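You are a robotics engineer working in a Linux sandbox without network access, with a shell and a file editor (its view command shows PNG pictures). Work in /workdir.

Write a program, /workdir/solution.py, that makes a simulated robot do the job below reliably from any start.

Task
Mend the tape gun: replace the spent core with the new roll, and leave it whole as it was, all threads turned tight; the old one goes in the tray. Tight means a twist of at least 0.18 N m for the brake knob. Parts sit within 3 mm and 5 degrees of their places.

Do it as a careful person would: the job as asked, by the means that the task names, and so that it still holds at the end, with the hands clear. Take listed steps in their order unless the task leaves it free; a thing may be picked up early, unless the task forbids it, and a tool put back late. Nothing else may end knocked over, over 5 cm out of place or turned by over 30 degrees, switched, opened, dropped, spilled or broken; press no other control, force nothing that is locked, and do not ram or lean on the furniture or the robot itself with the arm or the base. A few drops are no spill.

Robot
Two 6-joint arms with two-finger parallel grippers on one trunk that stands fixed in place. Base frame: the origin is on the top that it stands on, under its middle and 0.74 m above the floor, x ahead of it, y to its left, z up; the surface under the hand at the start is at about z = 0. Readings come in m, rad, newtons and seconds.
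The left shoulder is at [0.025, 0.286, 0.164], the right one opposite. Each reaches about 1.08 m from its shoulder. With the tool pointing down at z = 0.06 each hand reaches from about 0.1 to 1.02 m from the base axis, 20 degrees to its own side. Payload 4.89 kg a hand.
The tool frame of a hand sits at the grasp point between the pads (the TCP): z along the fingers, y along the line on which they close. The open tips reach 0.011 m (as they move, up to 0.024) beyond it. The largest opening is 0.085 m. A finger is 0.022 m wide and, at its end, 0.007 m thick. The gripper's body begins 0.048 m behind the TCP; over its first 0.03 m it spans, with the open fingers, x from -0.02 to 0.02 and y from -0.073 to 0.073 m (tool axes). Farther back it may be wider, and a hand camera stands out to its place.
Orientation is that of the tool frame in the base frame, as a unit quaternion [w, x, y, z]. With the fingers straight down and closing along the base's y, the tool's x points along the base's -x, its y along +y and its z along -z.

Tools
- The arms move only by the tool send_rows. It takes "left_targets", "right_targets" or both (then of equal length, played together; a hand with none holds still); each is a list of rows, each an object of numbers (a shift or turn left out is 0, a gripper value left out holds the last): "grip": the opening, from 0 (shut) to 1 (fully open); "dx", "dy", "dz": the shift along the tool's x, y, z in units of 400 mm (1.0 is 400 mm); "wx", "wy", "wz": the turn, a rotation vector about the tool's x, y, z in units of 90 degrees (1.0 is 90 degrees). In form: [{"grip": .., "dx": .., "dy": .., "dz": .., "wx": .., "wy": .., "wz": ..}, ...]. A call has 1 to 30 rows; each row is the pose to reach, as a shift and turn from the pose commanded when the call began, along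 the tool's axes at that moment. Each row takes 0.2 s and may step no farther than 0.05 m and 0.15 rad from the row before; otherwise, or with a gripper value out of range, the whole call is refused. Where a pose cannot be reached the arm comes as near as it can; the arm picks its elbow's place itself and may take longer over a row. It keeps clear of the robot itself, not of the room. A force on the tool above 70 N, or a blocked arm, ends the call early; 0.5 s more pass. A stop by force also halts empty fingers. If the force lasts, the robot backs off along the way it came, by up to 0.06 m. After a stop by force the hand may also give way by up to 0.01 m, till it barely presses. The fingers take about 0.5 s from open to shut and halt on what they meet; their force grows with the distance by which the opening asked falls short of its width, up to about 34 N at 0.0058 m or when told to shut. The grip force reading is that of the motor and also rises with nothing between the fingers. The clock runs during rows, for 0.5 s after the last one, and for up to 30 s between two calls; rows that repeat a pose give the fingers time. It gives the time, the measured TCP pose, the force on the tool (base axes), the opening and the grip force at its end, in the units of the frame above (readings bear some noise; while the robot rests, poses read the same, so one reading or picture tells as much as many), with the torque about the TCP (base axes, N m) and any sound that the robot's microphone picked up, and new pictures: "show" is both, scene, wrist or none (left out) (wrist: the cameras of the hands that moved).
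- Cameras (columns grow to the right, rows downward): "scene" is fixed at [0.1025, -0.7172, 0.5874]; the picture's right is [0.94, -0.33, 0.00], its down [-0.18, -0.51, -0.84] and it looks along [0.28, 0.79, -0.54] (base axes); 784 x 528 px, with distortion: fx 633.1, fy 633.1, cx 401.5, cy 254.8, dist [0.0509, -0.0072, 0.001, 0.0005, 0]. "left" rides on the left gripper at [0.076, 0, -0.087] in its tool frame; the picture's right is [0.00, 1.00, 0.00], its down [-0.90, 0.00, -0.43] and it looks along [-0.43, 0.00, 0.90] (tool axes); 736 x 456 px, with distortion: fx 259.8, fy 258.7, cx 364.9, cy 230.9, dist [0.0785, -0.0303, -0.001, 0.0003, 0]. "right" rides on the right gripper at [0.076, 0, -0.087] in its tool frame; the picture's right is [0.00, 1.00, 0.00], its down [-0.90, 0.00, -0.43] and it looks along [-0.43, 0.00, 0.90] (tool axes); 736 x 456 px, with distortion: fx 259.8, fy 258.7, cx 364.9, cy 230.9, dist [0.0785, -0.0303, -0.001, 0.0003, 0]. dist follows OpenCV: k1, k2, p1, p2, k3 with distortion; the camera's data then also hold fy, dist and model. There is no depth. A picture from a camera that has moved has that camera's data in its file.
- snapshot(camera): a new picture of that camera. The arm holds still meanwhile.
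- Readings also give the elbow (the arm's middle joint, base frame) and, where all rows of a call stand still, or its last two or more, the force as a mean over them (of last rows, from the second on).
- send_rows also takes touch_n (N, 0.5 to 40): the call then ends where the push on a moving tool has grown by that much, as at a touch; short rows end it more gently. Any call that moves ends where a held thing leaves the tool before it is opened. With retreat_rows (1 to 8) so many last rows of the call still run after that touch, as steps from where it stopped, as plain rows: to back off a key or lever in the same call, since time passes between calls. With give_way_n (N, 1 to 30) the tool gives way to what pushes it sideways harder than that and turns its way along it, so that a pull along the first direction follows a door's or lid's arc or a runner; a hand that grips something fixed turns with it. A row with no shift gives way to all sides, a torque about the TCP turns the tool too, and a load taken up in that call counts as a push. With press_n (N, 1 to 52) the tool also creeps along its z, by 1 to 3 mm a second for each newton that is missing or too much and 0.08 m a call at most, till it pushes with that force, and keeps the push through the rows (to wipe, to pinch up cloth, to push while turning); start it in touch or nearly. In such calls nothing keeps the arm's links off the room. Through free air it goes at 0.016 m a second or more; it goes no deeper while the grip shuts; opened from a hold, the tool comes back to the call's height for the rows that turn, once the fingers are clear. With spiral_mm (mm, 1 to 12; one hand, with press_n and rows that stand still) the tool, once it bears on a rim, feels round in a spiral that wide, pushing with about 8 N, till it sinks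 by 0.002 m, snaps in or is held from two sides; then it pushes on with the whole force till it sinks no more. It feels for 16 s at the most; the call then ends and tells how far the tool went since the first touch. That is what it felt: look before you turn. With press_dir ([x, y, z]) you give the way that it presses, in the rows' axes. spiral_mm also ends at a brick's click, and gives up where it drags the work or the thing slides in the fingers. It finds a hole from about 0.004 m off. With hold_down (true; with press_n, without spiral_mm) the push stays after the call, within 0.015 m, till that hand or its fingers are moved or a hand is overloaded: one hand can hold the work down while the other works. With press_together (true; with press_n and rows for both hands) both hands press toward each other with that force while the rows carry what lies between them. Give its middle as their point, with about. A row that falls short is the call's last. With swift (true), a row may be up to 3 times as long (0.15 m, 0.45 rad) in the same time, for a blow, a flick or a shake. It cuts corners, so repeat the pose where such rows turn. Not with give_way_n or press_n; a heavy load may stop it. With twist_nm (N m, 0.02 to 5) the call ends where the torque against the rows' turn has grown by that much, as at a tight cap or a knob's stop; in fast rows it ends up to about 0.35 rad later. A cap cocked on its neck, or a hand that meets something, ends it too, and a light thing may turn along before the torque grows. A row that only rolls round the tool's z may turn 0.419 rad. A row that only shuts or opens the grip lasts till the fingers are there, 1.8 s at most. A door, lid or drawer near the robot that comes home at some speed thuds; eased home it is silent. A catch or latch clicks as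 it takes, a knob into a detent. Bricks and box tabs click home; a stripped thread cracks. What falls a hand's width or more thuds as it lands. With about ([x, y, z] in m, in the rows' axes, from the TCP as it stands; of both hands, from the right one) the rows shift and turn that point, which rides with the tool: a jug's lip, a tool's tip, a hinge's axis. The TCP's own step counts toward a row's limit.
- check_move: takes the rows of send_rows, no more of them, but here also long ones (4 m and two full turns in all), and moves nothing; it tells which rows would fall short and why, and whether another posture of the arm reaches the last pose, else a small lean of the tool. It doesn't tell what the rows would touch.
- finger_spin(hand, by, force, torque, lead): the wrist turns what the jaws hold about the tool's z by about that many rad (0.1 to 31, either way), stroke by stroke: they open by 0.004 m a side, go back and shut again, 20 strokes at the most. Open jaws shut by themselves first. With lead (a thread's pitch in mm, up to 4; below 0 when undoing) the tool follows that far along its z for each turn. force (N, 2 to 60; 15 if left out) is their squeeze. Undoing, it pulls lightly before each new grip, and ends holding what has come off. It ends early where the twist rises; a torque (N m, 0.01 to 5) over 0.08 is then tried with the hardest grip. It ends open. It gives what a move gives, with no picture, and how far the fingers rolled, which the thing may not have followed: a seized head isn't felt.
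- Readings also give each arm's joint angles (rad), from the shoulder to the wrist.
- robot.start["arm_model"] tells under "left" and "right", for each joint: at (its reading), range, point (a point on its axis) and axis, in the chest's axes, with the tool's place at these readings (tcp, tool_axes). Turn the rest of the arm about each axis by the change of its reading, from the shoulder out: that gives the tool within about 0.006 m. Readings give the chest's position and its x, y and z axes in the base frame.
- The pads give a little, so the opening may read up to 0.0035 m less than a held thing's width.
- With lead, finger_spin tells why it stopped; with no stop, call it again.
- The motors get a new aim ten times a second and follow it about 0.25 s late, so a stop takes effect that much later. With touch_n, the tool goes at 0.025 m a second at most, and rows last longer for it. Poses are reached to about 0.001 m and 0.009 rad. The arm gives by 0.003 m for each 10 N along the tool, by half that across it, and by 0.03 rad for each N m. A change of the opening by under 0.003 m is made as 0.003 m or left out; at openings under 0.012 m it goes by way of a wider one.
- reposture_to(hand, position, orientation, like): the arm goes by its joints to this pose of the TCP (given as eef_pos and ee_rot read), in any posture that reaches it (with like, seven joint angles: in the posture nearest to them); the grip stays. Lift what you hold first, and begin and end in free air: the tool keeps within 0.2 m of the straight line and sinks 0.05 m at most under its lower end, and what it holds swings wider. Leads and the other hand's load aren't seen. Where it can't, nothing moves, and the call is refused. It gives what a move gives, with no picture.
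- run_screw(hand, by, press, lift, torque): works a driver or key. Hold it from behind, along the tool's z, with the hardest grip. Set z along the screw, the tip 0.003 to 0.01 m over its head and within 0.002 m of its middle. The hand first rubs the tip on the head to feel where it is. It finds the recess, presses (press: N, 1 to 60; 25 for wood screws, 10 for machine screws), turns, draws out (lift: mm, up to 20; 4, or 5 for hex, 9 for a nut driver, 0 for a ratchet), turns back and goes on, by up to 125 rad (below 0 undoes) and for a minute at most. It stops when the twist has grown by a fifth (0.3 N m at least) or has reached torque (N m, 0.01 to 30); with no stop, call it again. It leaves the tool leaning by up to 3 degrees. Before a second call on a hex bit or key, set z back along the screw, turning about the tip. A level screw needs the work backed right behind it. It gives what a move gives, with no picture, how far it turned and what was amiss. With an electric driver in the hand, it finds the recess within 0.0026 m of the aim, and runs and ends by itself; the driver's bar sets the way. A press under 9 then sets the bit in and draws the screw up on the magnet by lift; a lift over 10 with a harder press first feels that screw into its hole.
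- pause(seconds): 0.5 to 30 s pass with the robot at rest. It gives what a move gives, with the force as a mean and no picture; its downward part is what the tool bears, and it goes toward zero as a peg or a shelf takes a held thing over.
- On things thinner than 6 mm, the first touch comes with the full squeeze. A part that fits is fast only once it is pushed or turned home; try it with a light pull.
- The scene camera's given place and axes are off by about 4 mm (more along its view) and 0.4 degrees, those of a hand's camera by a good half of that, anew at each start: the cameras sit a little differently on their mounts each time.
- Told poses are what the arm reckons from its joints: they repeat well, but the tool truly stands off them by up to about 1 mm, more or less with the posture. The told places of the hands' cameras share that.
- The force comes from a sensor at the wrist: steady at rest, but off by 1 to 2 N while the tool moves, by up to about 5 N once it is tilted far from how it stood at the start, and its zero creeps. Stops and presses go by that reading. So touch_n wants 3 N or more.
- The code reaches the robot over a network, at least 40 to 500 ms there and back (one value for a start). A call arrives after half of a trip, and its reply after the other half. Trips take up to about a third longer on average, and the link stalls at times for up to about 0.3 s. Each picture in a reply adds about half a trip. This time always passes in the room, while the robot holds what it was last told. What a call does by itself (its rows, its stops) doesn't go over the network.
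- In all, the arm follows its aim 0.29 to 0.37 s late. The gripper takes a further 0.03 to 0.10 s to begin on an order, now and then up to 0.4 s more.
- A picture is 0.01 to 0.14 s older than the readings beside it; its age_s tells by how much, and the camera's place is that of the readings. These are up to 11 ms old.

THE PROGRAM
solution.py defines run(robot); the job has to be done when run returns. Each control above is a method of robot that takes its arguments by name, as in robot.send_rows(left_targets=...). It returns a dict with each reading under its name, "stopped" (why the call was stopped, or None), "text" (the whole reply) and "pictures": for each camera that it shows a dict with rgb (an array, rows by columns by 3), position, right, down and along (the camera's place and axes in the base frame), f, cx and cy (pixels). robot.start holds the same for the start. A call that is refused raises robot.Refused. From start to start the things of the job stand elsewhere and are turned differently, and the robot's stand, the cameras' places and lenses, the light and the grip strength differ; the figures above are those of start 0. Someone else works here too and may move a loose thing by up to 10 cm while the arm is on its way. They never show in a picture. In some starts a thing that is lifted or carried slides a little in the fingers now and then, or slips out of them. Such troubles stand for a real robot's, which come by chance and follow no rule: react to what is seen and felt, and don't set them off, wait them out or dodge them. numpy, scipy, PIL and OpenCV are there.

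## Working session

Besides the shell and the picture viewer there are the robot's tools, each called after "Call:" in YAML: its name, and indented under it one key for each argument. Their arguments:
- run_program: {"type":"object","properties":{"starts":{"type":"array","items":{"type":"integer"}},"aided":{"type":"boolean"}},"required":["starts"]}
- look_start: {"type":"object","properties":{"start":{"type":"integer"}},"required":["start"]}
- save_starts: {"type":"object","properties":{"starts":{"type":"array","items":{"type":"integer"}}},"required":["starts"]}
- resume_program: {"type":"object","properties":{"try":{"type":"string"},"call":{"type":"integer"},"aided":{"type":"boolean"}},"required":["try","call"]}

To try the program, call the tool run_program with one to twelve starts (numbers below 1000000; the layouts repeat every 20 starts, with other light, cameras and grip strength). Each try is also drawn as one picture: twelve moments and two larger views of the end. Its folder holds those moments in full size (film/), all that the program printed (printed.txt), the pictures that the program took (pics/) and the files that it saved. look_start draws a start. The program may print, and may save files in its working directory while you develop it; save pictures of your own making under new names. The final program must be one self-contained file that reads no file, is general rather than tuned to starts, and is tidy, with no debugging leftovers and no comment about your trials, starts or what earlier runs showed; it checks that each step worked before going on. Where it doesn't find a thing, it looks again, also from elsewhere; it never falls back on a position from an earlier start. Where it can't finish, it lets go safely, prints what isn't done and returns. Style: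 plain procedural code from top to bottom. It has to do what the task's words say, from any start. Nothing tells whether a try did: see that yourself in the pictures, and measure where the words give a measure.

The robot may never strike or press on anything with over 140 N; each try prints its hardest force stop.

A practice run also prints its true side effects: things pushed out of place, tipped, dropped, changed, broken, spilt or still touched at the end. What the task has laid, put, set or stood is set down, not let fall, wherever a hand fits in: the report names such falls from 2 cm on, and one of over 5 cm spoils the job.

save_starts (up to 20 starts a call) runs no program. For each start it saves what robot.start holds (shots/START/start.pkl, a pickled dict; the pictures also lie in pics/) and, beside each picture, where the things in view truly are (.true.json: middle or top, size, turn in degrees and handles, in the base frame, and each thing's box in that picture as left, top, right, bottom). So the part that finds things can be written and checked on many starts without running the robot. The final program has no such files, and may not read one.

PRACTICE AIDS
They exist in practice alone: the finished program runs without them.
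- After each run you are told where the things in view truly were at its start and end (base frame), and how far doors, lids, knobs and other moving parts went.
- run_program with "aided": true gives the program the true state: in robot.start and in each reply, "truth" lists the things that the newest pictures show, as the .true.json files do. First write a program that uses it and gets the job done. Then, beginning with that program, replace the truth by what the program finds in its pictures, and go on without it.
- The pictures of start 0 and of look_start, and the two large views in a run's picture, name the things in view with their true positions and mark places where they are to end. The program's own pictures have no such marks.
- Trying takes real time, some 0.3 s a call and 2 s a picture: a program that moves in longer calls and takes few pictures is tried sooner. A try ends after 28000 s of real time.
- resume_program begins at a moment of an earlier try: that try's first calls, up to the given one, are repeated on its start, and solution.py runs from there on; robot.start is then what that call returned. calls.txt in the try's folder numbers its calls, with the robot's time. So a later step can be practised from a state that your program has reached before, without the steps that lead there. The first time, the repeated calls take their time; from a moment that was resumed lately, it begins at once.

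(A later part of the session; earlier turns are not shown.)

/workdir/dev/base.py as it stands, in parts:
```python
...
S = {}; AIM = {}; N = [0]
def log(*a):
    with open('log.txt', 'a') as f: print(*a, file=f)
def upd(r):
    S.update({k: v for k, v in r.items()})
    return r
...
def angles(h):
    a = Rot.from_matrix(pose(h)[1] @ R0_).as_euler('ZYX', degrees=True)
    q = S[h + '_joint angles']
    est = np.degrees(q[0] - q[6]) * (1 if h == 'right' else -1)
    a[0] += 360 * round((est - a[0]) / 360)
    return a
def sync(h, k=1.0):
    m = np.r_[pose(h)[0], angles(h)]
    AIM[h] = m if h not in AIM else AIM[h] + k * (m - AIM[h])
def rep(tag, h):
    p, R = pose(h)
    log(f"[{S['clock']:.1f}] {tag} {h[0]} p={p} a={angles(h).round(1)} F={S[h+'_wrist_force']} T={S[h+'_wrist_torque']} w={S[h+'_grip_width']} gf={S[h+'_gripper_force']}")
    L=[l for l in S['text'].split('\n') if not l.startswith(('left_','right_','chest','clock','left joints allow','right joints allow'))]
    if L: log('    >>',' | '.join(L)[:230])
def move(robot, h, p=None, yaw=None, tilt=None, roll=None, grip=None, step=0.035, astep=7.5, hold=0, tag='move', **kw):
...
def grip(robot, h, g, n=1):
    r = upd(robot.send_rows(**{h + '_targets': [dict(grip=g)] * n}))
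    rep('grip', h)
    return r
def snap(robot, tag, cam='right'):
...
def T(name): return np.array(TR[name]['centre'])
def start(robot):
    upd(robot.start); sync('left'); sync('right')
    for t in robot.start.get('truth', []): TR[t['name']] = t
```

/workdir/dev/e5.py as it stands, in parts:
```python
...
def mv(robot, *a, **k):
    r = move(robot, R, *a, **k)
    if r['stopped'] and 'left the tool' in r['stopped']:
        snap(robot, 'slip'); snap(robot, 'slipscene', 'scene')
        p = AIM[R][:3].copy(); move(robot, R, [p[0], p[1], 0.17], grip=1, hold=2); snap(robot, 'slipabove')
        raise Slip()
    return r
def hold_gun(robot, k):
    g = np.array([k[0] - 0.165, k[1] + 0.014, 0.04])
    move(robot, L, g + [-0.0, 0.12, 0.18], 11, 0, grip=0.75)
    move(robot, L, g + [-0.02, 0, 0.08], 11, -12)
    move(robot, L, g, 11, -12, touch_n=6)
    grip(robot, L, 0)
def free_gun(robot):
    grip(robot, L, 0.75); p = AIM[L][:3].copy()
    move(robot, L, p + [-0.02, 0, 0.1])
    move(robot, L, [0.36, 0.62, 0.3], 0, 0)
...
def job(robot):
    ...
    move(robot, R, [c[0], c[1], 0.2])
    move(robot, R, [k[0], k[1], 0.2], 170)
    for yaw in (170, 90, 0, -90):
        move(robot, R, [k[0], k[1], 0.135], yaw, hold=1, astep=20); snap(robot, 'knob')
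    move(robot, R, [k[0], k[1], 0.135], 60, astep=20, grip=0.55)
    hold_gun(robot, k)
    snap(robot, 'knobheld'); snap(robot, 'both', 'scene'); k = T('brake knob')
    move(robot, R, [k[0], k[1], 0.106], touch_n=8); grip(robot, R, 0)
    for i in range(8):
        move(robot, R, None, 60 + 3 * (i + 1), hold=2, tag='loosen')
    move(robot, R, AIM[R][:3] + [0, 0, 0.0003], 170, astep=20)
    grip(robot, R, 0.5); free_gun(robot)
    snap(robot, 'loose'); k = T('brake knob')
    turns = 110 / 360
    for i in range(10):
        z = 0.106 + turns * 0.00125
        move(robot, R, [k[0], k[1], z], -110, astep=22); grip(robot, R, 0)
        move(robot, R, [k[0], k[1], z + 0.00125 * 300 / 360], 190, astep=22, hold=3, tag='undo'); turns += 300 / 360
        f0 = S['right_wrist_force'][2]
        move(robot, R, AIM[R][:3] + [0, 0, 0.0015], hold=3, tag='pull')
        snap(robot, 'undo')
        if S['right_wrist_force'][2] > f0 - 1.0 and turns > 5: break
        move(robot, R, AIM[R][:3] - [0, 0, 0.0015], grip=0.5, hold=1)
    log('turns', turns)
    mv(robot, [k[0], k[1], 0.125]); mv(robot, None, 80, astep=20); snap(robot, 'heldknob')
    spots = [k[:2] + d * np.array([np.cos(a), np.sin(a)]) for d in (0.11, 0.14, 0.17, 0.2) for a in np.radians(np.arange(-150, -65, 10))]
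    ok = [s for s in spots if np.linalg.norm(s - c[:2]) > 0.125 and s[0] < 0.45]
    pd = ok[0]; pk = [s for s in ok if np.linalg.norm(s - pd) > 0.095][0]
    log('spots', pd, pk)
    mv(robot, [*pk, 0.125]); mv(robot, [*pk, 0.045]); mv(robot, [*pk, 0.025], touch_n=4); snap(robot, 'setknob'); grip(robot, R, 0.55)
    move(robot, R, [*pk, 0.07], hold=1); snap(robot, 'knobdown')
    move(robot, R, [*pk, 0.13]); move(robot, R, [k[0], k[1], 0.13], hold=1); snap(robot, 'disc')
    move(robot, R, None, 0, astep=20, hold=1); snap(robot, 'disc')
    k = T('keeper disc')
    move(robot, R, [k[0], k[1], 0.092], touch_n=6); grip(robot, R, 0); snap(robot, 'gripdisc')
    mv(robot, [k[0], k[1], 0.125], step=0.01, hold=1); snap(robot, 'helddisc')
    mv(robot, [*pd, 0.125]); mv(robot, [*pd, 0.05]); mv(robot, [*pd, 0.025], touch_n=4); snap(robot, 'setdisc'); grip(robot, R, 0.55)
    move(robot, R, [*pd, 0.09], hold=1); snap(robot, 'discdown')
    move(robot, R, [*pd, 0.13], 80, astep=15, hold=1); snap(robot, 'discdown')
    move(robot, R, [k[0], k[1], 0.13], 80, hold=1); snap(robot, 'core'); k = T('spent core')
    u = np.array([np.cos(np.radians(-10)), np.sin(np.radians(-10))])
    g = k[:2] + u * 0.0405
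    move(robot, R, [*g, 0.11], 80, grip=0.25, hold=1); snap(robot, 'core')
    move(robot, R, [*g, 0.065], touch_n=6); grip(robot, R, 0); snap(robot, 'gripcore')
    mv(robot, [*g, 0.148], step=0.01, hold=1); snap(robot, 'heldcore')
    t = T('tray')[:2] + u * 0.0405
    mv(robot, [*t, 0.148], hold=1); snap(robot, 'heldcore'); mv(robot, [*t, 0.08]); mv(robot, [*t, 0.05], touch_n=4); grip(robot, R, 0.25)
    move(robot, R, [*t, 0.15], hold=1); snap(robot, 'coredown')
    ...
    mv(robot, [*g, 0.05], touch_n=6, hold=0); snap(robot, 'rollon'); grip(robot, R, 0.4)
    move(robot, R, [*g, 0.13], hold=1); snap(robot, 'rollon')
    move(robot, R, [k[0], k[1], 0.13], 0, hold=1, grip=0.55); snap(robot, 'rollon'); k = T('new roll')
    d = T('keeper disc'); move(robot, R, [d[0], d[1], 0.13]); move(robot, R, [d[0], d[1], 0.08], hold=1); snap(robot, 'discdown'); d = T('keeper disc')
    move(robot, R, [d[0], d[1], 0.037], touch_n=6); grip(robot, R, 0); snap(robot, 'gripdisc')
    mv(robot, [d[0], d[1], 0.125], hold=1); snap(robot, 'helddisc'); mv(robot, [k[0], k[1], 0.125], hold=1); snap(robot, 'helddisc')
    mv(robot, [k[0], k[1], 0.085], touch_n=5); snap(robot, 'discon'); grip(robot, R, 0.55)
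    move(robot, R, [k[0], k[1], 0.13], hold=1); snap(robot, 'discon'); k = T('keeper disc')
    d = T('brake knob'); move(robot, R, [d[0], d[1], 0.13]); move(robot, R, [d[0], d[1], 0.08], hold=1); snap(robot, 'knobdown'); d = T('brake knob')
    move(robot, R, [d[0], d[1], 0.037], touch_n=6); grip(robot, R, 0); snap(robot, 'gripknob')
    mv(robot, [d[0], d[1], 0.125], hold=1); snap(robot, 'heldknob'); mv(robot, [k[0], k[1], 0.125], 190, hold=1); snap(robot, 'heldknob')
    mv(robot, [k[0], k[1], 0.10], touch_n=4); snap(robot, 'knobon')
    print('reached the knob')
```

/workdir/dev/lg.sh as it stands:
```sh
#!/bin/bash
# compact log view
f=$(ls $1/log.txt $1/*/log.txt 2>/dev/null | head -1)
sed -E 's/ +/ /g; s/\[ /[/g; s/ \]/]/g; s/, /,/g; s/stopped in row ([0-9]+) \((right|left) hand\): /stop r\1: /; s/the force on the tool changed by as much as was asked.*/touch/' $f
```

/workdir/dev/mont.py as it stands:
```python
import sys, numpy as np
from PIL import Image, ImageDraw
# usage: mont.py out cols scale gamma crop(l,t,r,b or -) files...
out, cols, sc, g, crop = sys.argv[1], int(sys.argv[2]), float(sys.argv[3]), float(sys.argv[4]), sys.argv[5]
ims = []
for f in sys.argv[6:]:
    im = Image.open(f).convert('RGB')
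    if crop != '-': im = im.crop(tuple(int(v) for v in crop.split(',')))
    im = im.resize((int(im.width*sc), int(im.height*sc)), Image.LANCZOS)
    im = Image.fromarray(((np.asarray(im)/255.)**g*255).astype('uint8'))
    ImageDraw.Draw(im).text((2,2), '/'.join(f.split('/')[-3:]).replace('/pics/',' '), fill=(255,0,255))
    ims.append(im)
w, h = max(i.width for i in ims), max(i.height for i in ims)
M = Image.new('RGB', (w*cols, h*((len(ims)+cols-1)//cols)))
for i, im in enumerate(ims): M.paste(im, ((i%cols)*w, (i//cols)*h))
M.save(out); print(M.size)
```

```bash
cd /workdir; python3 - <<'EOF'
s=open('dev/e5.py').read()
s=s.replace("80, astep=15, hold=1)","80, hold=1)")
s=s.replace("""    for i in range(8):
        move(robot, R, None, 60 + 3 * (i + 1), hold=2, tag='loosen')
""","""    upd(robot.pause(seconds=0.6)); rep('zero', R)
    for i in range(5):
        move(robot, R, None, 60 + 1.2 * (i + 1), hold=2, tag='loosen')
""")
s=s.replace("""grip(robot, R, 0.5); free_gun(robot)""","grip(robot, R, 0.5)")
s=s.replace("""        snap(robot, 'undo')
""","")
s=s.replace("""    log('turns', turns)
""","""    log('turns', turns); free_gun(robot)
""")
s=s.replace("""    d = T('brake knob'); move(robot, R, [d[0], d[1], 0.13]);""","""    d = T('brake knob'); move(robot, R, [d[0], d[1], 0.13]);""")
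s=s.replace("""snap(robot, 'heldknob'); mv(robot, [k[0], k[1], 0.125], 190, hold=1); snap(robot, 'heldknob')
""","""snap(robot, 'heldknob'); mv(robot, [k[0], k[1], 0.125], 190, hold=1)
    hold_gun(robot, k); snap(robot, 'heldknob'); k = T('keeper disc'); mv(robot, [k[0], k[1], 0.125])
""")
s+="""    for i in range(9):
        move(robot, R, None, -110, astep=18, press_n=4, twist_nm=0.12, tag='on'); st = S['stopped']
        snap(robot, 'on')
        if st: break
        if i == 0: move(robot, R, AIM[R][:3] + [0, 0, 0.002], hold=3, tag='pull'); move(robot, R, AIM[R][:3] - [0, 0, 0.002])
        grip(robot, R, 0.5); move(robot, R, [k[0], k[1], T('brake knob')[2] + 0.019], 190, astep=22); grip(robot, R, 0)
    grip(robot, R, 0.5); move(robot, R, [k[0], k[1], 0.106], 120, astep=7); grip(robot, R, 0)
    upd(robot.pause(seconds=0.6)); rep('zero', R)
    for i in range(25):
        move(robot, R, None, 120 - 2 * (i + 1), hold=2, tag='tight')
        if i % 4 == 3: snap(robot, 'tight')
    grip(robot, R, 0.6); move(robot, R, [k[0], k[1], 0.2]); free_gun(robot); snap(robot, 'end')
"""
open('dev/e5.py','w').write(s)
EOF
cat dev/base.py dev/e5.py > solution.py
```

```text
(no output)
```

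Call:
run_program:
  starts: [5,7,9,12,13,16]
  aided: true

```text
start 5: the program ran to its end; ended at 442 s after 265 calls; force stops 0; side effects: none; picture: runs/008_start5/film.png
truly, at the start (base frame, m): new roll middle [0.412, -0.159, 0.033], turned -145.0 degrees; keeper disc middle [0.407, 0.02, 0.071], turned 80.0 degrees; brake knob middle [0.407, 0.02, 0.087], turned 80.0 degrees; spent core middle [0.407, 0.02, 0.04], turned 80.0 degrees; reload scrap top [0.352, 0.29, 0.013], turned -90.0 degrees; leaflet middle [0.603, 0.0, 0.142], turned -90.0 degrees; tape gun kit board middle [0.432, 0.0, 0.005], turned -90.0 degrees; green tape gun middle [0.335, 0.071, 0.05], turned 80.0 degrees; tray middle [0.352, 0.29, 0.024], turned -90.0 degrees
truly, at the end (base frame, m): new roll middle [0.403, 0.023, 0.04], turned -146.0 degrees; keeper disc middle [0.403, 0.023, 0.071], turned 77.0 degrees; brake knob middle [0.403, 0.023, 0.087], turned -159.0 degrees; spent core middle [0.352, 0.291, 0.037], turned 80.0 degrees; green tape gun middle [0.331, 0.074, 0.05], turned 80.0 degrees; tape gun kit board middle [0.432, 0.0, 0.005], turned -90.0 degrees; leaflet middle [0.603, 0.0, 0.142], turned -90.0 degrees; tray middle [0.352, 0.29, 0.024], turned -90.0 degrees
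reached the knob

start 7: the program ran to its end; ended at 511 s after 265 calls; force stops 0; side effects: none; picture: runs/008_start7/film.png
truly, at the start (base frame, m): new roll middle [0.247, -0.129, 0.033], turned -176.0 degrees; keeper disc middle [0.407, 0.02, 0.071], turned 80.0 degrees; brake knob middle [0.407, 0.02, 0.087], turned 80.0 degrees; spent core middle [0.407, 0.02, 0.04], turned 80.0 degrees; reload scrap top [0.352, 0.29, 0.013], turned -90.0 degrees; leaflet middle [0.603, 0.0, 0.142], turned -90.0 degrees; tray middle [0.352, 0.29, 0.024], turned -90.0 degrees; green tape gun middle [0.335, 0.071, 0.05], turned 80.0 degrees; tape gun kit board middle [0.432, 0.0, 0.005], turned -90.0 degrees
truly, at the end (base frame, m): new roll middle [0.403, 0.022, 0.039], turned -175.0 degrees; keeper disc middle [0.404, 0.022, 0.071], turned 81.0 degrees; brake knob middle [0.404, 0.022, 0.087], turned 147.0 degrees; spent core middle [0.353, 0.29, 0.037], turned 80.0 degrees; reload scrap top [0.352, 0.29, 0.013], turned -90.0 degrees; green tape gun middle [0.331, 0.072, 0.05], turned 81.0 degrees; tape gun kit board middle [0.432, 0.0, 0.005], turned -90.0 degrees; leaflet middle [0.603, 0.0, 0.142], turned -90.0 degrees; tray middle [0.352, 0.29, 0.024], turned -90.0 degrees
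reached the knob

start 9: the program ran to its end; ended at 432 s after 265 calls; force stops 0; side effects: none; picture: runs/008_start9/film.png
truly, at the start (base frame, m): new roll middle [0.259, -0.257, 0.033], turned -22.0 degrees; keeper disc middle [0.407, -0.08, 0.071], turned 80.0 degrees; brake knob middle [0.407, -0.08, 0.087], turned 80.0 degrees; spent core middle [0.407, -0.08, 0.04], turned 80.0 degrees; reload scrap top [0.352, 0.19, 0.013], turned -90.0 degrees; leaflet middle [0.603, -0.1, 0.142], turned -90.0 degrees; tray middle [0.352, 0.19, 0.024], turned -90.0 degrees; green tape gun middle [0.335, -0.029, 0.05], turned 80.0 degrees; tape gun kit board middle [0.432, -0.1, 0.005], turned -90.0 degrees
truly, at the end (base frame, m): new roll middle [0.403, -0.079, 0.04], turned -22.0 degrees; keeper disc middle [0.403, -0.08, 0.071], turned 80.0 degrees; brake knob middle [0.403, -0.079, 0.087], turned 68.0 degrees; spent core middle [0.351, 0.189, 0.037], turned 81.0 degrees; reload scrap top [0.352, 0.19, 0.013], turned -90.0 degrees; green tape gun middle [0.331, -0.029, 0.05], turned 81.0 degrees; tape gun kit board middle [0.432, -0.1, 0.005], turned -90.0 degrees; leaflet middle [0.603, -0.1, 0.142], turned -90.0 degrees; tray middle [0.352, 0.19, 0.024], turned -90.0 degrees
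reached the knob

start 12: the program ran to its end; ended at 408 s after 265 calls; force stops 0; side effects: none; picture: runs/008_start12/film.png
truly, at the start (base frame, m): new roll middle [0.263, -0.048, 0.033], turned -108.0 degrees; keeper disc middle [0.407, 0.12, 0.071], turned 80.0 degrees; brake knob middle [0.407, 0.12, 0.087], turned 80.0 degrees; spent core middle [0.407, 0.12, 0.04], turned 80.0 degrees; reload scrap top [0.352, 0.39, 0.013], turned -90.0 degrees; leaflet middle [0.603, 0.1, 0.142], turned -90.0 degrees; tape gun kit board middle [0.432, 0.1, 0.005], turned -90.0 degrees; green tape gun middle [0.335, 0.172, 0.05], turned 80.0 degrees; tray middle [0.352, 0.39, 0.024], turned -90.0 degrees
truly, at the end (base frame, m): new roll middle [0.404, 0.123, 0.039], turned -109.0 degrees; keeper disc middle [0.404, 0.122, 0.071], turned 80.0 degrees; brake knob middle [0.404, 0.122, 0.087], turned -178.0 degrees; spent core middle [0.352, 0.39, 0.037], turned 80.0 degrees; reload scrap top [0.352, 0.39, 0.013], turned -90.0 degrees; green tape gun middle [0.331, 0.173, 0.05], turned 81.0 degrees; tape gun kit board middle [0.432, 0.1, 0.005], turned -90.0 degrees; leaflet middle [0.603, 0.1, 0.142], turned -90.0 degrees; tray middle [0.352, 0.39, 0.024], turned -90.0 degrees
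reached the knob

start 13: the program crashed; ended at 152 s after 85 calls; force stops 0; side effects: reload knob is still touched; picture: runs/008_start13/film.png
truly, at the start (base frame, m): new roll middle [0.369, -0.239, 0.033], turned 74.0 degrees; keeper disc middle [0.407, -0.08, 0.071], turned 80.0 degrees; brake knob middle [0.407, -0.08, 0.087], turned 80.0 degrees; spent core middle [0.407, -0.08, 0.04], turned 80.0 degrees; reload scrap top [0.352, 0.19, 0.013], turned -90.0 degrees; leaflet middle [0.603, -0.1, 0.142], turned -90.0 degrees; tray middle [0.352, 0.19, 0.024], turned -90.0 degrees; tape gun kit board middle [0.432, -0.1, 0.005], turned -90.0 degrees
truly, at the end (base frame, m): new roll middle [0.369, -0.239, 0.033], turned 74.0 degrees; keeper disc middle [0.407, -0.079, 0.071], turned 81.0 degrees; brake knob middle [0.407, -0.079, 0.106], turned 12.0 degrees; spent core middle [0.407, -0.079, 0.04], turned 81.0 degrees; reload scrap top [0.352, 0.19, 0.013], turned -90.0 degrees; tape gun kit board middle [0.432, -0.1, 0.005], turned -90.0 degrees; green tape gun middle [0.335, -0.028, 0.05], turned 81.0 degrees; leaflet middle [0.603, -0.1, 0.142], turned -90.0 degrees; tray middle [0.352, 0.19, 0.024], turned -90.0 degrees
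Traceback (most recent call last):
  File "solution.py", line 92, in run
    try: job(robot)
         ~~~^^^^^^^
  File "solution.py", line 132, in job
    pd = ok[0]; pk = [s for s in ok if np.linalg.norm(s - pd) > 0.095][0]
                     ~~~~~~~~~~~~~~~~~~~~~~~~~~~~~~~~~~~~~~~~~~~~~~~~~^^^
IndexError: list index out of range

start 16: the program ran to its end; ended at 251 s after 179 calls; force stops 0; side effects: none; picture: runs/008_start16/film.png
truly, at the start (base frame, m): new roll middle [0.39, -0.146, 0.033], turned -64.0 degrees; keeper disc middle [0.407, 0.12, 0.071], turned 80.0 degrees; brake knob middle [0.407, 0.12, 0.087], turned 80.0 degrees; spent core middle [0.407, 0.12, 0.04], turned 80.0 degrees; reload scrap top [0.352, 0.39, 0.013], turned -90.0 degrees; leaflet middle [0.603, 0.1, 0.142], turned -90.0 degrees; tray middle [0.352, 0.39, 0.024], turned -90.0 degrees; tape gun kit board middle [0.432, 0.1, 0.005], turned -90.0 degrees; green tape gun middle [0.335, 0.172, 0.05], turned 80.0 degrees
truly, at the end (base frame, m): new roll middle [0.409, 0.12, 0.04], turned -64.0 degrees; keeper disc middle [0.409, 0.12, 0.071], turned 81.0 degrees; brake knob middle [0.409, 0.01, 0.018], turned -10.0 degrees; spent core middle [0.353, 0.39, 0.037], turned 81.0 degrees; reload scrap top [0.352, 0.39, 0.013], turned -90.0 degrees; tape gun kit board middle [0.432, 0.1, 0.005], turned -90.0 degrees; green tape gun middle [0.336, 0.171, 0.05], turned 81.0 degrees; leaflet middle [0.603, 0.1, 0.142], turned -90.0 degrees; tray middle [0.352, 0.39, 0.024], turned -90.0 degrees
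slipped
```

```bash
cd /workdir; sh() { dev/lg.sh runs/008_start$1 | sed -E 's/roll \[[^;]*; //; s/core \[[^;]*; //'; }; sh 9 | grep -E "zero|loosen" | head -6 | cut -c1-150; sh 9 | sed -n '/knobon/,$p' | grep -vE "grip r|move r" | cut -c1-150 ; sh 16 | grep -B6 -A1 "left the tool" | cut -c1-170; for s in 5 7 12; do sh $s | grep -E "zero|tight r" | tail -26 | sed -E 's/.*T=\[[^,]*,[^,]*,([^]]*)\].*/\1/' | tr '\n' ' '; echo; done; grep -h ">>" runs/008_*/log.txt | cut -c1-120 | sed -E 's/row [0-9]+//' | sort | uniq -c
```

```text
[57.1] zero r p=[0.4083 -0.0789 0.1067] a=[59.9 -0.1 -0.1] F=[1.8,1.1,0.2] T=[-0.19,-0.16,-0.01] w=0.03 gf=43.6
[58.5] loosen r p=[0.4082 -0.0791 0.1066] a=[61.1 -0.1 -0.1] F=[-0.4,0.1,0.4] T=[-0.02,-0.19,-0.02] w=0.03 gf=43.9
[59.8] loosen r p=[0.4083 -0.0791 0.1065] a=[62.3 -0.1 0.1] F=[-1.1,-0.4,1.0] T=[0.0,0.04,-0.01] w=0.03 gf=44.2
[61.2] loosen r p=[0.4083 -0.0791 0.1065] a=[63.5 -0.1 0.1] F=[0.2,-0.5,0.9] T=[0.06,0.24,-0.04] w=0.03 gf=44.0
[62.6] loosen r p=[0.4084 -0.0791 0.1064] a=[64.7 -0.1 0.1] F=[1.9,0.8,-0.4] T=[-0.07,0.05,-0.08] w=0.03 gf=43.7
[63.9] loosen r p=[0.4084 -0.0791 0.1064] a=[66. -0.1 0.2] F=[0.7,0.7,0.4] T=[-0.13,-0.14,-0.06] w=0.03 gf=43.7
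 snap v053_knobon disc [0.404,-0.078,0.071] y81 t0 ; knob [0.403,-0.079,0.099] y-149 t0 ; gun [0.33,-0.028,0.05] y81 t0
[293.8] on r p=[0.4049 -0.0777 0.1154] a=[-110.4 0.3 0.1] F=[3.2,1.8,4.5] T=[0.05,-0.39,0.04] w=0.03 gf=43.7
 snap v054_on disc [0.404,-0.079,0.071] y81 t0 ; knob [0.404,-0.079,0.094] y-90 t0 ; gun [0.332,-0.028,0.05] y81 t0
[295.6] pull r p=[0.4048 -0.078 0.1154] a=[-110.4 0.2 0.1] F=[3.9,1.8,0.3] T=[0.0,-0.31,0.03] w=0.03 gf=43.8
[309.0] on r p=[0.4037 -0.0785 0.1097] a=[-109.9 -0.4 -0.2] F=[2.6,0.9,3.4] T=[-0.15,-0.02,0.03] w=0.0293 gf=44.3
 snap v055_on disc [0.404,-0.077,0.071] y82 t0 ; knob [0.404,-0.076,0.093] y-31 t0 ; gun [0.331,-0.027,0.05] y81 t0
[319.5] on r p=[0.4039 -0.0784 0.1104] a=[-110.1 0.2 -0.] F=[1.5,-3.2,2.7] T=[0.11,-0.13,0.02] w=0.0289 gf=43.6
 snap v056_on disc [0.405,-0.076,0.071] y82 t0 ; knob [0.405,-0.076,0.092] y31 t0 ; gun [0.331,-0.026,0.05] y82 t0
[331.4] on r p=[0.4039 -0.078 0.1089] a=[-109.5 -0.2 0.] F=[3.6,-2.3,0.6] T=[-0.07,0.07,0.01] w=0.03 gf=43.5
 snap v057_on disc [0.405,-0.075,0.071] y82 t0 ; knob [0.405,-0.075,0.091] y90 t0 ; gun [0.331,-0.026,0.05] y82 t0
[343.1] on r p=[0.4039 -0.0779 0.1075] a=[-110.3 0.1 -0.1] F=[2.3,-0.8,2.4] T=[-0.1,-0.12,0.03] w=0.0293 gf=43.5
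 snap v058_on disc [0.404,-0.076,0.071] y82 t0 ; knob [0.404,-0.075,0.09] y149 t0 ; gun [0.331,-0.026,0.05] y82 t0
[355.7] on r p=[0.4041 -0.0782 0.1072] a=[-110. -0.2 -0.1] F=[2.7,-0.6,2.7] T=[0.1,0.23,0.03] w=0.0289 gf=43.7
 snap v059_on disc [0.404,-0.076,0.071] y82 t0 ; knob [0.404,-0.076,0.089] y-149 t0 ; gun [0.331,-0.027,0.05] y82 t0
[366.7] on r p=[0.4037 -0.0781 0.1057] a=[-110.2 0. 0.2] F=[3.3,-0.9,2.1] T=[-0.2,-0.01,0.01] w=0.03 gf=43.6
 snap v060_on disc [0.404,-0.076,0.071] y82 t0 ; knob [0.404,-0.076,0.088] y-89 t0 ; gun [0.331,-0.026,0.05] y82 t0
[376.5] on r p=[0.406 -0.0776 0.1049] a=[21.7 -0.1 0.1] F=[0.9,2.0,0.2] T=[-0.09,0.05,-0.11] w=0.0293 gf=44.3
 >> stop r12: the torque grew by the amount asked; the commanded pose is now the measured one
 snap v061_on disc [0.403,-0.079,0.071] y81 t0 ; knob [0.403,-0.079,0.087] y101 t0 ; gun [0.331,-0.029,0.05] y81 t0
[384.7] zero r p=[0.404 -0.0781 0.1056] a=[120.4 -0.2 0.1] F=[-3.2,0.1,0.7] T=[-0.11,0.03,-0.07] w=0.03 gf=43.1
[386.1] tight r p=[0.4037 -0.0781 0.1056] a=[118.6 0.1 0.1] F=[-1.2,-0.2,1.2] T=[-0.13,0.26,0.1] w=0.03 gf=43.5
[387.4] tight r p=[0.4036 -0.0782 0.1056] a=[116.7 0.1 0.1] F=[-0.5,0.3,-0.1] T=[-0.12,-0.15,0.02] w=0.03 gf=43.4
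[388.8] tight r p=[0.4039 -0.0785 0.1056] a=[114.7 0.1 0.1] F=[-2.0,-0.2,0.3] T=[0.04,0.01,0.06] w=0.03 gf=43.5
[390.1] tight r p=[0.4037 -0.0785 0.1056] a=[112.8 -0.1 0.1] F=[-1.7,-0.9,0.8] T=[0.2,-0.05,0.11] w=0.03 gf=42.8
 snap v062_tight disc [0.403,-0.08,0.071] y81 t0 ; knob [0.403,-0.079,0.087] y94 t0 ; gun [0.331,-0.029,0.05] y81 t0
[391.7] tight r p=[0.4036 -0.0783 0.1056] a=[110.8 -0.1 0.1] F=[-0.3,0.6,1.3] T=[-0.19,0.03,0.11] w=0.03 gf=43.3
[393.1] tight r p=[0.4035 -0.0784 0.1056] a=[109. -0.1 0.1] F=[-0.5,-0.7,1.1] T=[-0.08,-0.01,0.09] w=0.03 gf=43.5
[394.5] tight r p=[0.4038 -0.0781 0.1056] a=[107. -0.1 0.2] F=[-1.2,-0.7,2.1] T=[-0.21,0.22,0.09] w=0.03 gf=44.0
[395.8] tight r p=[0.4035 -0.0784 0.1056] a=[105. -0.1 0.1] F=[-0.3,-1.1,0.7] T=[-0.05,0.12,0.12] w=0.03 gf=43.8
 snap v063_tight disc [0.403,-0.08,0.071] y81 t0 ; knob [0.403,-0.079,0.087] y87 t0 ; gun [0.331,-0.029,0.05] y81 t0
[397.4] tight r p=[0.4039 -0.0779 0.1055] a=[102.8 -0.1 0.1] F=[-2.0,-1.9,0.8] T=[0.07,-0.04,0.28] w=0.03 gf=44.0
[398.8] tight r p=[0.4037 -0.078 0.1055] a=[101. -0.2 -0.] F=[-0.5,-0.9,0.1] T=[0.07,-0.02,0.23] w=0.03 gf=43.7
[400.2] tight r p=[0.4036 -0.0782 0.1055] a=[98.8 -0.1 0.1] F=[-0.7,-1.3,0.4] T=[0.1,-0.08,0.28] w=0.03 gf=43.0
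[401.5] tight r p=[0.4036 -0.0783 0.1055] a=[96.9 -0. 0.2] F=[-1.3,-1.3,1.7] T=[-0.15,0.02,0.28] w=0.03 gf=43.1
 snap v064_tight disc [0.403,-0.08,0.071] y81 t0 ; knob [0.403,-0.079,0.087] y79 t0 ; gun [0.331,-0.029,0.05] y81 t0
[403.1] tight r p=[0.4039 -0.0779 0.1055] a=[94.9 0.1 0.1] F=[-2.6,-1.2,1.6] T=[-0.12,0.07,0.29] w=0.03 gf=44.0
[404.5] tight r p=[0.4037 -0.078 0.1055] a=[93. -0.2 -0.] F=[-2.4,-1.6,3.4] T=[-0.05,-0.1,0.32] w=0.03 gf=43.5
[405.8] tight r p=[0.4035 -0.0783 0.1055] a=[90.8 0. 0.] F=[-0.9,-1.5,0.8] T=[-0.06,0.06,0.14] w=0.03 gf=43.6
[407.2] tight r p=[0.4035 -0.0784 0.1055] a=[89. 0. 0.] F=[-0.4,-0.5,0.3] T=[0.05,-0.24,0.31] w=0.03 gf=43.5
 snap v065_tight disc [0.403,-0.08,0.071] y80 t0 ; knob [0.403,-0.08,0.087] y73 t0 ; gun [0.331,-0.029,0.05] y81 t0
[408.8] tight r p=[0.4038 -0.0778 0.1055] a=[87.1 0.1 -0.1] F=[-0.8,-1.7,0.4] T=[-0.2,-0.23,0.13] w=0.03 gf=43.3
[410.1] tight r p=[0.4036 -0.0781 0.1055] a=[84.8 0.2 -0.] F=[-1.3,-2.1,2.8] T=[0.04,-0.25,0.34] w=0.03 gf=43.2
[411.5] tight r p=[0.4036 -0.0782 0.1055] a=[82.9 0.2 -0.] F=[0.0,-1.5,0.4] T=[0.03,-0.16,0.32] w=0.03 gf=43.2
[412.9] tight r p=[0.4036 -0.0783 0.1055] a=[81.1 0.2 0.1] F=[-2.2,-2.2,6.2] T=[-0.1,0.14,0.22] w=0.0296 gf=42.9
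 snap v066_tight disc [0.403,-0.08,0.071] y80 t0 ; knob [0.403,-0.08,0.087] y68 t0 ; gun [0.331,-0.029,0.05] y81 t0
[414.5] tight r p=[0.4037 -0.0784 0.1054] a=[79.1 0.2 -0.] F=[0.3,-0.8,0.4] T=[0.05,0.09,0.17] w=0.0296 gf=42.6
[415.9] tight r p=[0.4038 -0.0781 0.1054] a=[76.9 -0.2 0.] F=[-0.3,0.0,0.3] T=[-0.03,-0.38,0.11] w=0.0296 gf=42.5
[417.2] tight r p=[0.4039 -0.0781 0.1054] a=[74.9 -0.1 -0.1] F=[0.8,0.3,0.3] T=[0.03,-0.23,0.21] w=0.0293 gf=40.8
[418.6] tight r p=[0.4039 -0.0781 0.1054] a=[72.8 -0.1 -0.1] F=[-0.6,0.2,0.8] T=[-0.11,-0.17,0.14] w=0.0293 gf=40.6
 snap v067_tight disc [0.403,-0.08,0.071] y80 t0 ; knob [0.403,-0.08,0.087] y68 t0 ; gun [0.331,-0.029,0.05] y80 t0
[421.1] tight r p=[0.404 -0.078 0.1055] a=[70.6 -0.1 -0.1] F=[1.8,-0.5,0.3] T=[0.12,0.55,-0.08] w=0.0289 gf=39.7
[425.8] grip l p=[0.2375 -0.065 0.0397] a=[10.6 -11.6 -0.3] F=[-0.3,-0.3,0.0] T=[0.06,-0.04,-0.02] w=0.064 gf=0.0
[427.2] move l p=[0.2179 -0.0646 0.1399] a=[10.6 -11.7 -0.4] F=[-0.1,-0.6,-0.5] T=[0.11,-0.02,-0.01] w=0.064 gf=0.0
[432.2] move l p=[0.3652 0.6197 0.2961] a=[-0.2 0.3 -0.3] F=[-0.2,0.1,-0.5] T=[0.0,0.0,-0.04] w=0.064 gf=0.0
 snap v068_end disc [0.403,-0.08,0.071] y80 t0 ; knob [0.403,-0.079,0.087] y68 t0 ; gun [0.331,-0.029,0.05] y81 t0
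[242.7] move r p=[0.4083 0.0104 0.0798] a=[0.3 0.2 0.] F=[0.0,0.1,0.6] T=[-0.02,-0.01,0.01] w=0.0463 gf=0.1
 snap v049_knobdown disc [0.409,0.12,0.071] y81 t0 ; knob [0.409,0.011,0.018] y8 t0 ; gun [0.336,0.171,0.05] y81 t0
[245.3] move r p=[0.4085 0.0105 0.039] a=[0.3 -0. 0.5] F=[-1.0,-0.2,5.2] T=[0.19,-0.08,0.03] w=0.0463 gf=0.6
[247.0] grip r p=[0.4081 0.0103 0.037] a=[0.1 0.2 0.] F=[-0.2,0.8,0.2] T=[-0.11,-0.03,0.02] w=0.0295 gf=35.5
 snap v050_gripknob disc [0.409,0.12,0.071] y81 t0 ; knob [0.409,0.01,0.018] y8 t1 ; gun [0.336,0.171,0.05] y81 t0
[248.6] move r p=[0.4081 0.0103 0.1251] a=[0.1 0.2 0.] F=[-0.2,0.4,-0.3] T=[-0.04,-0.03,-0.01] w=0.0 gf=26.4
 >> stop r4: the held thing left the tool; the commanded pose is now the measured one
 snap v051_slip disc [0.409,0.12,0.071] y81 t0 ; knob [0.409,0.01,0.018] y-10 t0 ; gun [0.336,0.171,0.05] y81 t0
-0.07 0.08 0.0 0.03 -0.03 0.04 0.0 -0.03 0.07 0.21 0.23 0.06 0.03 0.1 0.28 0.12 0.15 0.23 0.25 0.14 0.17 0.24 0.34 0.1 0.28 0.19 
-0.06 0.22 0.21 0.13 0.16 0.31 0.17 0.18 0.18 0.21 0.16 0.15 0.24 0.26 0.07 0.02 0.11 0.02 0.08 0.24 0.36 0.37 0.31 0.15 0.17 0.34 
0.04 0.13 0.18 0.13 0.26 0.19 0.12 0.29 0.12 0.21 0.17 0.3 0.31 0.12 0.17 0.18 0.19 0.09 0.12 0.01 0.05 0.19 0.35 0.36 0.02 0.06 
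     37     >> stopped in  (right hand): the force on the tool changed by as much as was asked; the commanded pose now lies
      1     >> stopped in  (right hand): the held thing left the tool; the commanded pose is now the measured one
      4     >> stopped in  (right hand): the torque grew by the amount asked; the commanded pose is now the measured one
```

```bash
cd /workdir; grep -nE " 3(7[5-9]|8[0-6])\.[0-9] s" runs/008_start9/calls.txt; cat > dev/e6.py <<'EOF'
R, L = 'right', 'left'
def meas(robot, n=6):
    v = []
    for i in range(n):
        upd(robot.pause(seconds=0.5)); v.append(S['right_wrist_torque'][2]); l = S['left_wrist_torque'][2]
    r = robot.snapshot(camera='right')
    t = {x['name']: x for x in r['truth']}
    log(f"yaw {angles(R)[0]:.1f} knob {t['brake knob']['yaw']} gun {t['green tape gun']['yaw']} w {S['right_grip_width']} Tz {v} mean {np.mean(v):.3f}")
def run(robot):
    start(robot)
    meas(robot)
    log(S['text'])
    for i in range(22):
        r = move(robot, R, None, 120 - 6 * (i + 1), astep=3, hold=2, tag='tight')
        meas(robot, 4)
EOF
cat dev/base.py dev/e6.py > solution.py
```

```text
223:223 376.5 s send_rows
224:224 376.6 s snapshot
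225:225 377.9 s send_rows
226:226 381.6 s send_rows
227:227 383.4 s send_rows
228:228 384.7 s pause
229:229 386.1 s send_rows
```

Call:
resume_program:
  try: "008_start9"
  call: 228
  aided: true

```text
start 9: the program ran to its end; ended at 532 s after 139 calls; force stops 0; side effects: reload body is still touched; reload knob is still touched; picture: runs/009_start9/film.png
truly, at the start (base frame, m): new roll middle [0.259, -0.257, 0.033], turned -22.0 degrees; keeper disc middle [0.407, -0.08, 0.071], turned 80.0 degrees; brake knob middle [0.407, -0.08, 0.087], turned 80.0 degrees; spent core middle [0.407, -0.08, 0.04], turned 80.0 degrees; reload scrap top [0.352, 0.19, 0.013], turned -90.0 degrees; leaflet middle [0.603, -0.1, 0.142], turned -90.0 degrees; tray middle [0.352, 0.19, 0.024], turned -90.0 degrees; green tape gun middle [0.335, -0.029, 0.05], turned 80.0 degrees; tape gun kit board middle [0.432, -0.1, 0.005], turned -90.0 degrees
truly, at the end (base frame, m): new roll middle [0.403, -0.078, 0.039], turned -22.0 degrees; keeper disc middle [0.403, -0.079, 0.071], turned 80.0 degrees; brake knob middle [0.403, -0.079, 0.087], turned 26.0 degrees; spent core middle [0.351, 0.189, 0.037], turned 81.0 degrees; reload scrap top [0.352, 0.19, 0.013], turned -90.0 degrees; green tape gun middle [0.331, -0.028, 0.05], turned 81.0 degrees; tape gun kit board middle [0.432, -0.1, 0.005], turned -90.0 degrees; leaflet middle [0.603, -0.1, 0.142], turned -90.0 degrees; tray middle [0.352, 0.19, 0.024], turned -90.0 degrees
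```

```bash
cd /workdir; grep -E "^yaw|>>|sound" runs/009*/log.txt
```

```text
yaw 120.5 knob 102.0 gun 81.0 w 0.03 Tz [-0.03, 0.04, 0.1, 0.1, -0.05, 0.03] mean 0.032
yaw 114.2 knob 95.0 gun 81.0 w 0.03 Tz [0.06, 0.1, 0.03, 0.02] mean 0.052
yaw 108.6 knob 90.0 gun 81.0 w 0.03 Tz [0.11, 0.03, 0.11, 0.1] mean 0.087
yaw 102.3 knob 84.0 gun 81.0 w 0.03 Tz [-0.02, 0.08, -0.06, -0.05] mean -0.013
yaw 96.3 knob 78.0 gun 81.0 w 0.03 Tz [0.15, 0.15, 0.0, 0.06] mean 0.090
yaw 90.2 knob 73.0 gun 81.0 w 0.03 Tz [0.14, -0.08, 0.1, 0.02] mean 0.045
yaw 84.4 knob 68.0 gun 81.0 w 0.03 Tz [0.26, 0.16, -0.09, 0.02] mean 0.088
yaw 78.2 knob 63.0 gun 81.0 w 0.03 Tz [-0.08, -0.13, -0.11, 0.15] mean -0.043
yaw 72.0 knob 63.0 gun 81.0 w 0.0296 Tz [0.13, -0.01, -0.18, -0.09] mean -0.037
yaw 65.9 knob 63.0 gun 80.0 w 0.0289 Tz [0.03, 0.11, -0.17, -0.21] mean -0.060
yaw 60.1 knob 60.0 gun 80.0 w 0.0283 Tz [0.31, 0.3, 0.29, 0.34] mean 0.310
yaw 54.3 knob 55.0 gun 80.0 w 0.0283 Tz [0.06, -0.06, 0.44, 0.44] mean 0.220
yaw 48.4 knob 50.0 gun 80.0 w 0.0289 Tz [0.21, 0.55, -0.02, 0.35] mean 0.272
yaw 42.6 knob 45.0 gun 80.0 w 0.0289 Tz [0.2, -0.07, 0.46, 0.35] mean 0.235
yaw 36.5 knob 39.0 gun 80.0 w 0.0289 Tz [0.42, 0.2, 0.5, 0.26] mean 0.345
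yaw 30.6 knob 33.0 gun 80.0 w 0.0289 Tz [0.23, 0.6, 0.44, 0.47] mean 0.435
yaw 24.8 knob 29.0 gun 81.0 w 0.0293 Tz [0.48, 0.4, 0.12, 0.21] mean 0.302
yaw 18.4 knob 27.0 gun 80.0 w 0.0296 Tz [0.62, 0.47, 0.05, 0.36] mean 0.375
yaw 12.4 knob 27.0 gun 81.0 w 0.03 Tz [0.28, -0.09, 0.31, -0.04] mean 0.115
yaw 6.3 knob 27.0 gun 81.0 w 0.03 Tz [0.24, 0.34, -0.24, 0.14] mean 0.120
yaw 0.0 knob 27.0 gun 81.0 w 0.0296 Tz [-0.07, 0.0, -0.42, -0.35] mean -0.210
yaw -6.3 knob 27.0 gun 81.0 w 0.0289 Tz [-0.03, -0.12, -0.33, -0.35] mean -0.207
yaw -11.6 knob 26.0 gun 81.0 w 0.0289 Tz [0.15, 0.2, 0.38, 0.02] mean 0.188
```

```bash
cd /workdir; cat > dev/e7.py <<'EOF'
R, L = 'right', 'left'
def st(robot, tag):
    r = robot.snapshot(camera='right')
    t = {x['name']: x for x in r['truth']}
    log(f"## {tag} yaw {angles(R)[0]:.1f} knob {t['brake knob']['yaw']} {t['brake knob']['centre']} gun {t['green tape gun']['yaw']} w {S['right_grip_width']} T {S['right_wrist_torque']} {S['stopped']}")
def back(robot):
    grip(robot, R, 0.5); move(robot, R, K, 0, astep=7); grip(robot, R, 0); move(robot, R, None, 170, astep=7); st(robot, 'undone'); grip(robot, R, 0.5)
    move(robot, R, K, 175); grip(robot, R, 0)
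def run(robot):
    global K
    start(robot); K = AIM[R][:3].copy()
    back(robot)
    for tw in (0.12, 0.2, 0.25, 0.3):
        move(robot, R, None, AIM[R][3] - 170 if tw < 0.15 else AIM[R][3] - 40, astep=6 if tw < 0.15 else 1.5, twist_nm=tw); st(robot, f'twist {tw}')
        grip(robot, R, 0.5); move(robot, R, K, 120); grip(robot, R, 0)
    back(robot)
    for tq in (0.25, 0.25, 0.35):
        upd(robot.finger_spin(hand=R, by=6.0, force=20, torque=tq, lead=1.25)); rep('spin', R); sync(R); st(robot, f'spin {tq}')
EOF
cat dev/base.py dev/e7.py > solution.py
```

```text
(no output)
```

Call:
resume_program:
  try: "008_start9"
  call: 228
  aided: true

```text
start 9: the program ran to its end; ended at 508 s after 42 calls; force stops 0; side effects: reload body is still touched; picture: runs/010_start9/film.png
truly, at the start (base frame, m): new roll middle [0.259, -0.257, 0.033], turned -22.0 degrees; keeper disc middle [0.407, -0.08, 0.071], turned 80.0 degrees; brake knob middle [0.407, -0.08, 0.087], turned 80.0 degrees; spent core middle [0.407, -0.08, 0.04], turned 80.0 degrees; reload scrap top [0.352, 0.19, 0.013], turned -90.0 degrees; leaflet middle [0.603, -0.1, 0.142], turned -90.0 degrees; tray middle [0.352, 0.19, 0.024], turned -90.0 degrees; green tape gun middle [0.335, -0.029, 0.05], turned 80.0 degrees; tape gun kit board middle [0.432, -0.1, 0.005], turned -90.0 degrees
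truly, at the end (base frame, m): new roll middle [0.403, -0.078, 0.039], turned -22.0 degrees; keeper disc middle [0.403, -0.079, 0.071], turned 80.0 degrees; brake knob middle [0.403, -0.078, 0.087], turned 33.0 degrees; spent core middle [0.351, 0.189, 0.037], turned 81.0 degrees; reload scrap top [0.352, 0.19, 0.013], turned -90.0 degrees; green tape gun middle [0.331, -0.028, 0.05], turned 81.0 degrees; tape gun kit board middle [0.432, -0.1, 0.005], turned -90.0 degrees; leaflet middle [0.603, -0.1, 0.142], turned -90.0 degrees; tray middle [0.352, 0.19, 0.024], turned -90.0 degrees
```

```bash
cd /workdir; grep -E "^##|>>|sound|spin r" runs/010*/log.txt | cut -c1-220
```

```text
## undone yaw 170.4 knob -88.0 [0.404, -0.079, 0.088] gun 81.0 w 0.0293 T [-0.19, -0.05, 0.0] None
## twist 0.12 yaw 5.2 knob 103.0 [0.404, -0.079, 0.087] gun 81.0 w 0.0296 T [-0.15, 0.07, -0.02] None
    >> stopped in row 11 (right hand): the torque grew by the amount asked; the commanded pose is now the measured one
## twist 0.2 yaw 105.4 knob 89.0 [0.403, -0.079, 0.087] gun 81.0 w 0.03 T [-0.23, 0.15, -0.08] stopped in row 11 (right hand): the torque grew by the amount asked; the commanded pose is now the measured one
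    >> stopped in row 20 (right hand): the torque grew by the amount asked; the commanded pose is now the measured one
## twist 0.25 yaw 93.9 knob 62.0 [0.403, -0.078, 0.087] gun 81.0 w 0.0293 T [-0.03, -0.25, 0.07] stopped in row 20 (right hand): the torque grew by the amount asked; the commanded pose is now the measured one
## twist 0.3 yaw 81.1 knob 46.0 [0.403, -0.08, 0.087] gun 80.0 w 0.0289 T [0.02, -0.14, 0.57] None
## undone yaw 170.4 knob -153.0 [0.404, -0.079, 0.088] gun 81.0 w 0.0283 T [0.08, 0.2, 0.04] None
[483.1] spin r p=[ 0.4038 -0.0785  0.1057] a=[103.1   0.1   0.2] F=[0.1, 0.2, 1.0] T=[-0.03, 0.02, 0.01] w=0.0431 gf=0.1
    >> fingers rolled: 1.815 | strokes: 3 | stopped: the twist at the wrist rose to the torque asked for
## spin 0.25 yaw 103.1 knob 76.0 [0.403, -0.078, 0.087] gun 81.0 w 0.0431 T [-0.03, 0.02, 0.01] the twist at the wrist rose to the torque asked for
[494.9] spin r p=[ 0.4038 -0.0788  0.1058] a=[99.5  0.3  0. ] F=[-0.2, 0.2, 0.3] T=[-0.04, -0.01, 0.01] w=0.0435 gf=0.1
    >> fingers rolled: 0.0 | strokes: 2 | stopped: the twist at the wrist rose to the torque asked for
## spin 0.25 yaw 99.5 knob 65.0 [0.403, -0.078, 0.087] gun 81.0 w 0.0435 T [-0.04, -0.01, 0.01] the twist at the wrist rose to the torque asked for
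[507.9] spin r p=[ 0.4034 -0.0787  0.1058] a=[68.9  0.6 -0. ] F=[0.0, 0.2, 0.7] T=[-0.04, 0.02, 0.02] w=0.0424 gf=0.1
    >> fingers rolled: 0.314 | strokes: 2 | stopped: the twist at the wrist rose to the torque asked for
## spin 0.35 yaw 68.9 knob 33.0 [0.403, -0.078, 0.087] gun 81.0 w 0.0424 T [-0.04, 0.02, 0.02] the twist at the wrist rose to the torque asked for
```

```bash
cd /workdir; d=runs/008_start5; ls $d | grep "^v.*png" | tr '\n' ' '; python3 dev/mont.py pics/a.png 5 0.8 0.7 175,60,555,380 $d/v0{17,21,23,24,26,27,28,29,31,32,33,36,37,39,41,43,45,47,49,52}_*.png
```

```text
v001_survey.png v002_survey.png v003_roll.png v004_roll.png v005_roll.png v006_roll.png v007_roll.png v008_knob.png v009_knob.png v010_knob.png v011_knob.png v012_knobheld.png v013_both.png v014_loose.png v015_heldknob.png v016_setknob.png v017_knobdown.png v018_disc.png v019_disc.png v020_gripdisc.png v021_helddisc.png v022_setdisc.png v023_discdown.png v024_discdown.png v025_core.png v026_core.png v027_gripcore.png v028_heldcore.png v029_heldcore.png v030_coredown.png v031_hub.png v032_hub.png v033_hub.png v034_roll.png v035_roll.png v036_griproll.png v037_heldroll.png v038_heldroll.png v039_heldroll.png v040_rollon.png v041_rollon.png v042_rollon.png v043_discdown.png v044_gripdisc.png v045_helddisc.png v046_helddisc.png v047_discon.png v048_discon.png v049_knobdown.png v050_gripknob.png v051_heldknob.png v052_heldknob.png v053_knobon.png v054_on.png v055_on.png v056_on.png v057_on.png v058_on.png v059_on.png v060_on.png v061_on.png v062_tight.png v063_tight.png v064_tight.png v065_tight.png v066_tight.png v067_tight.png v068_end.png (1520, 1024)
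```

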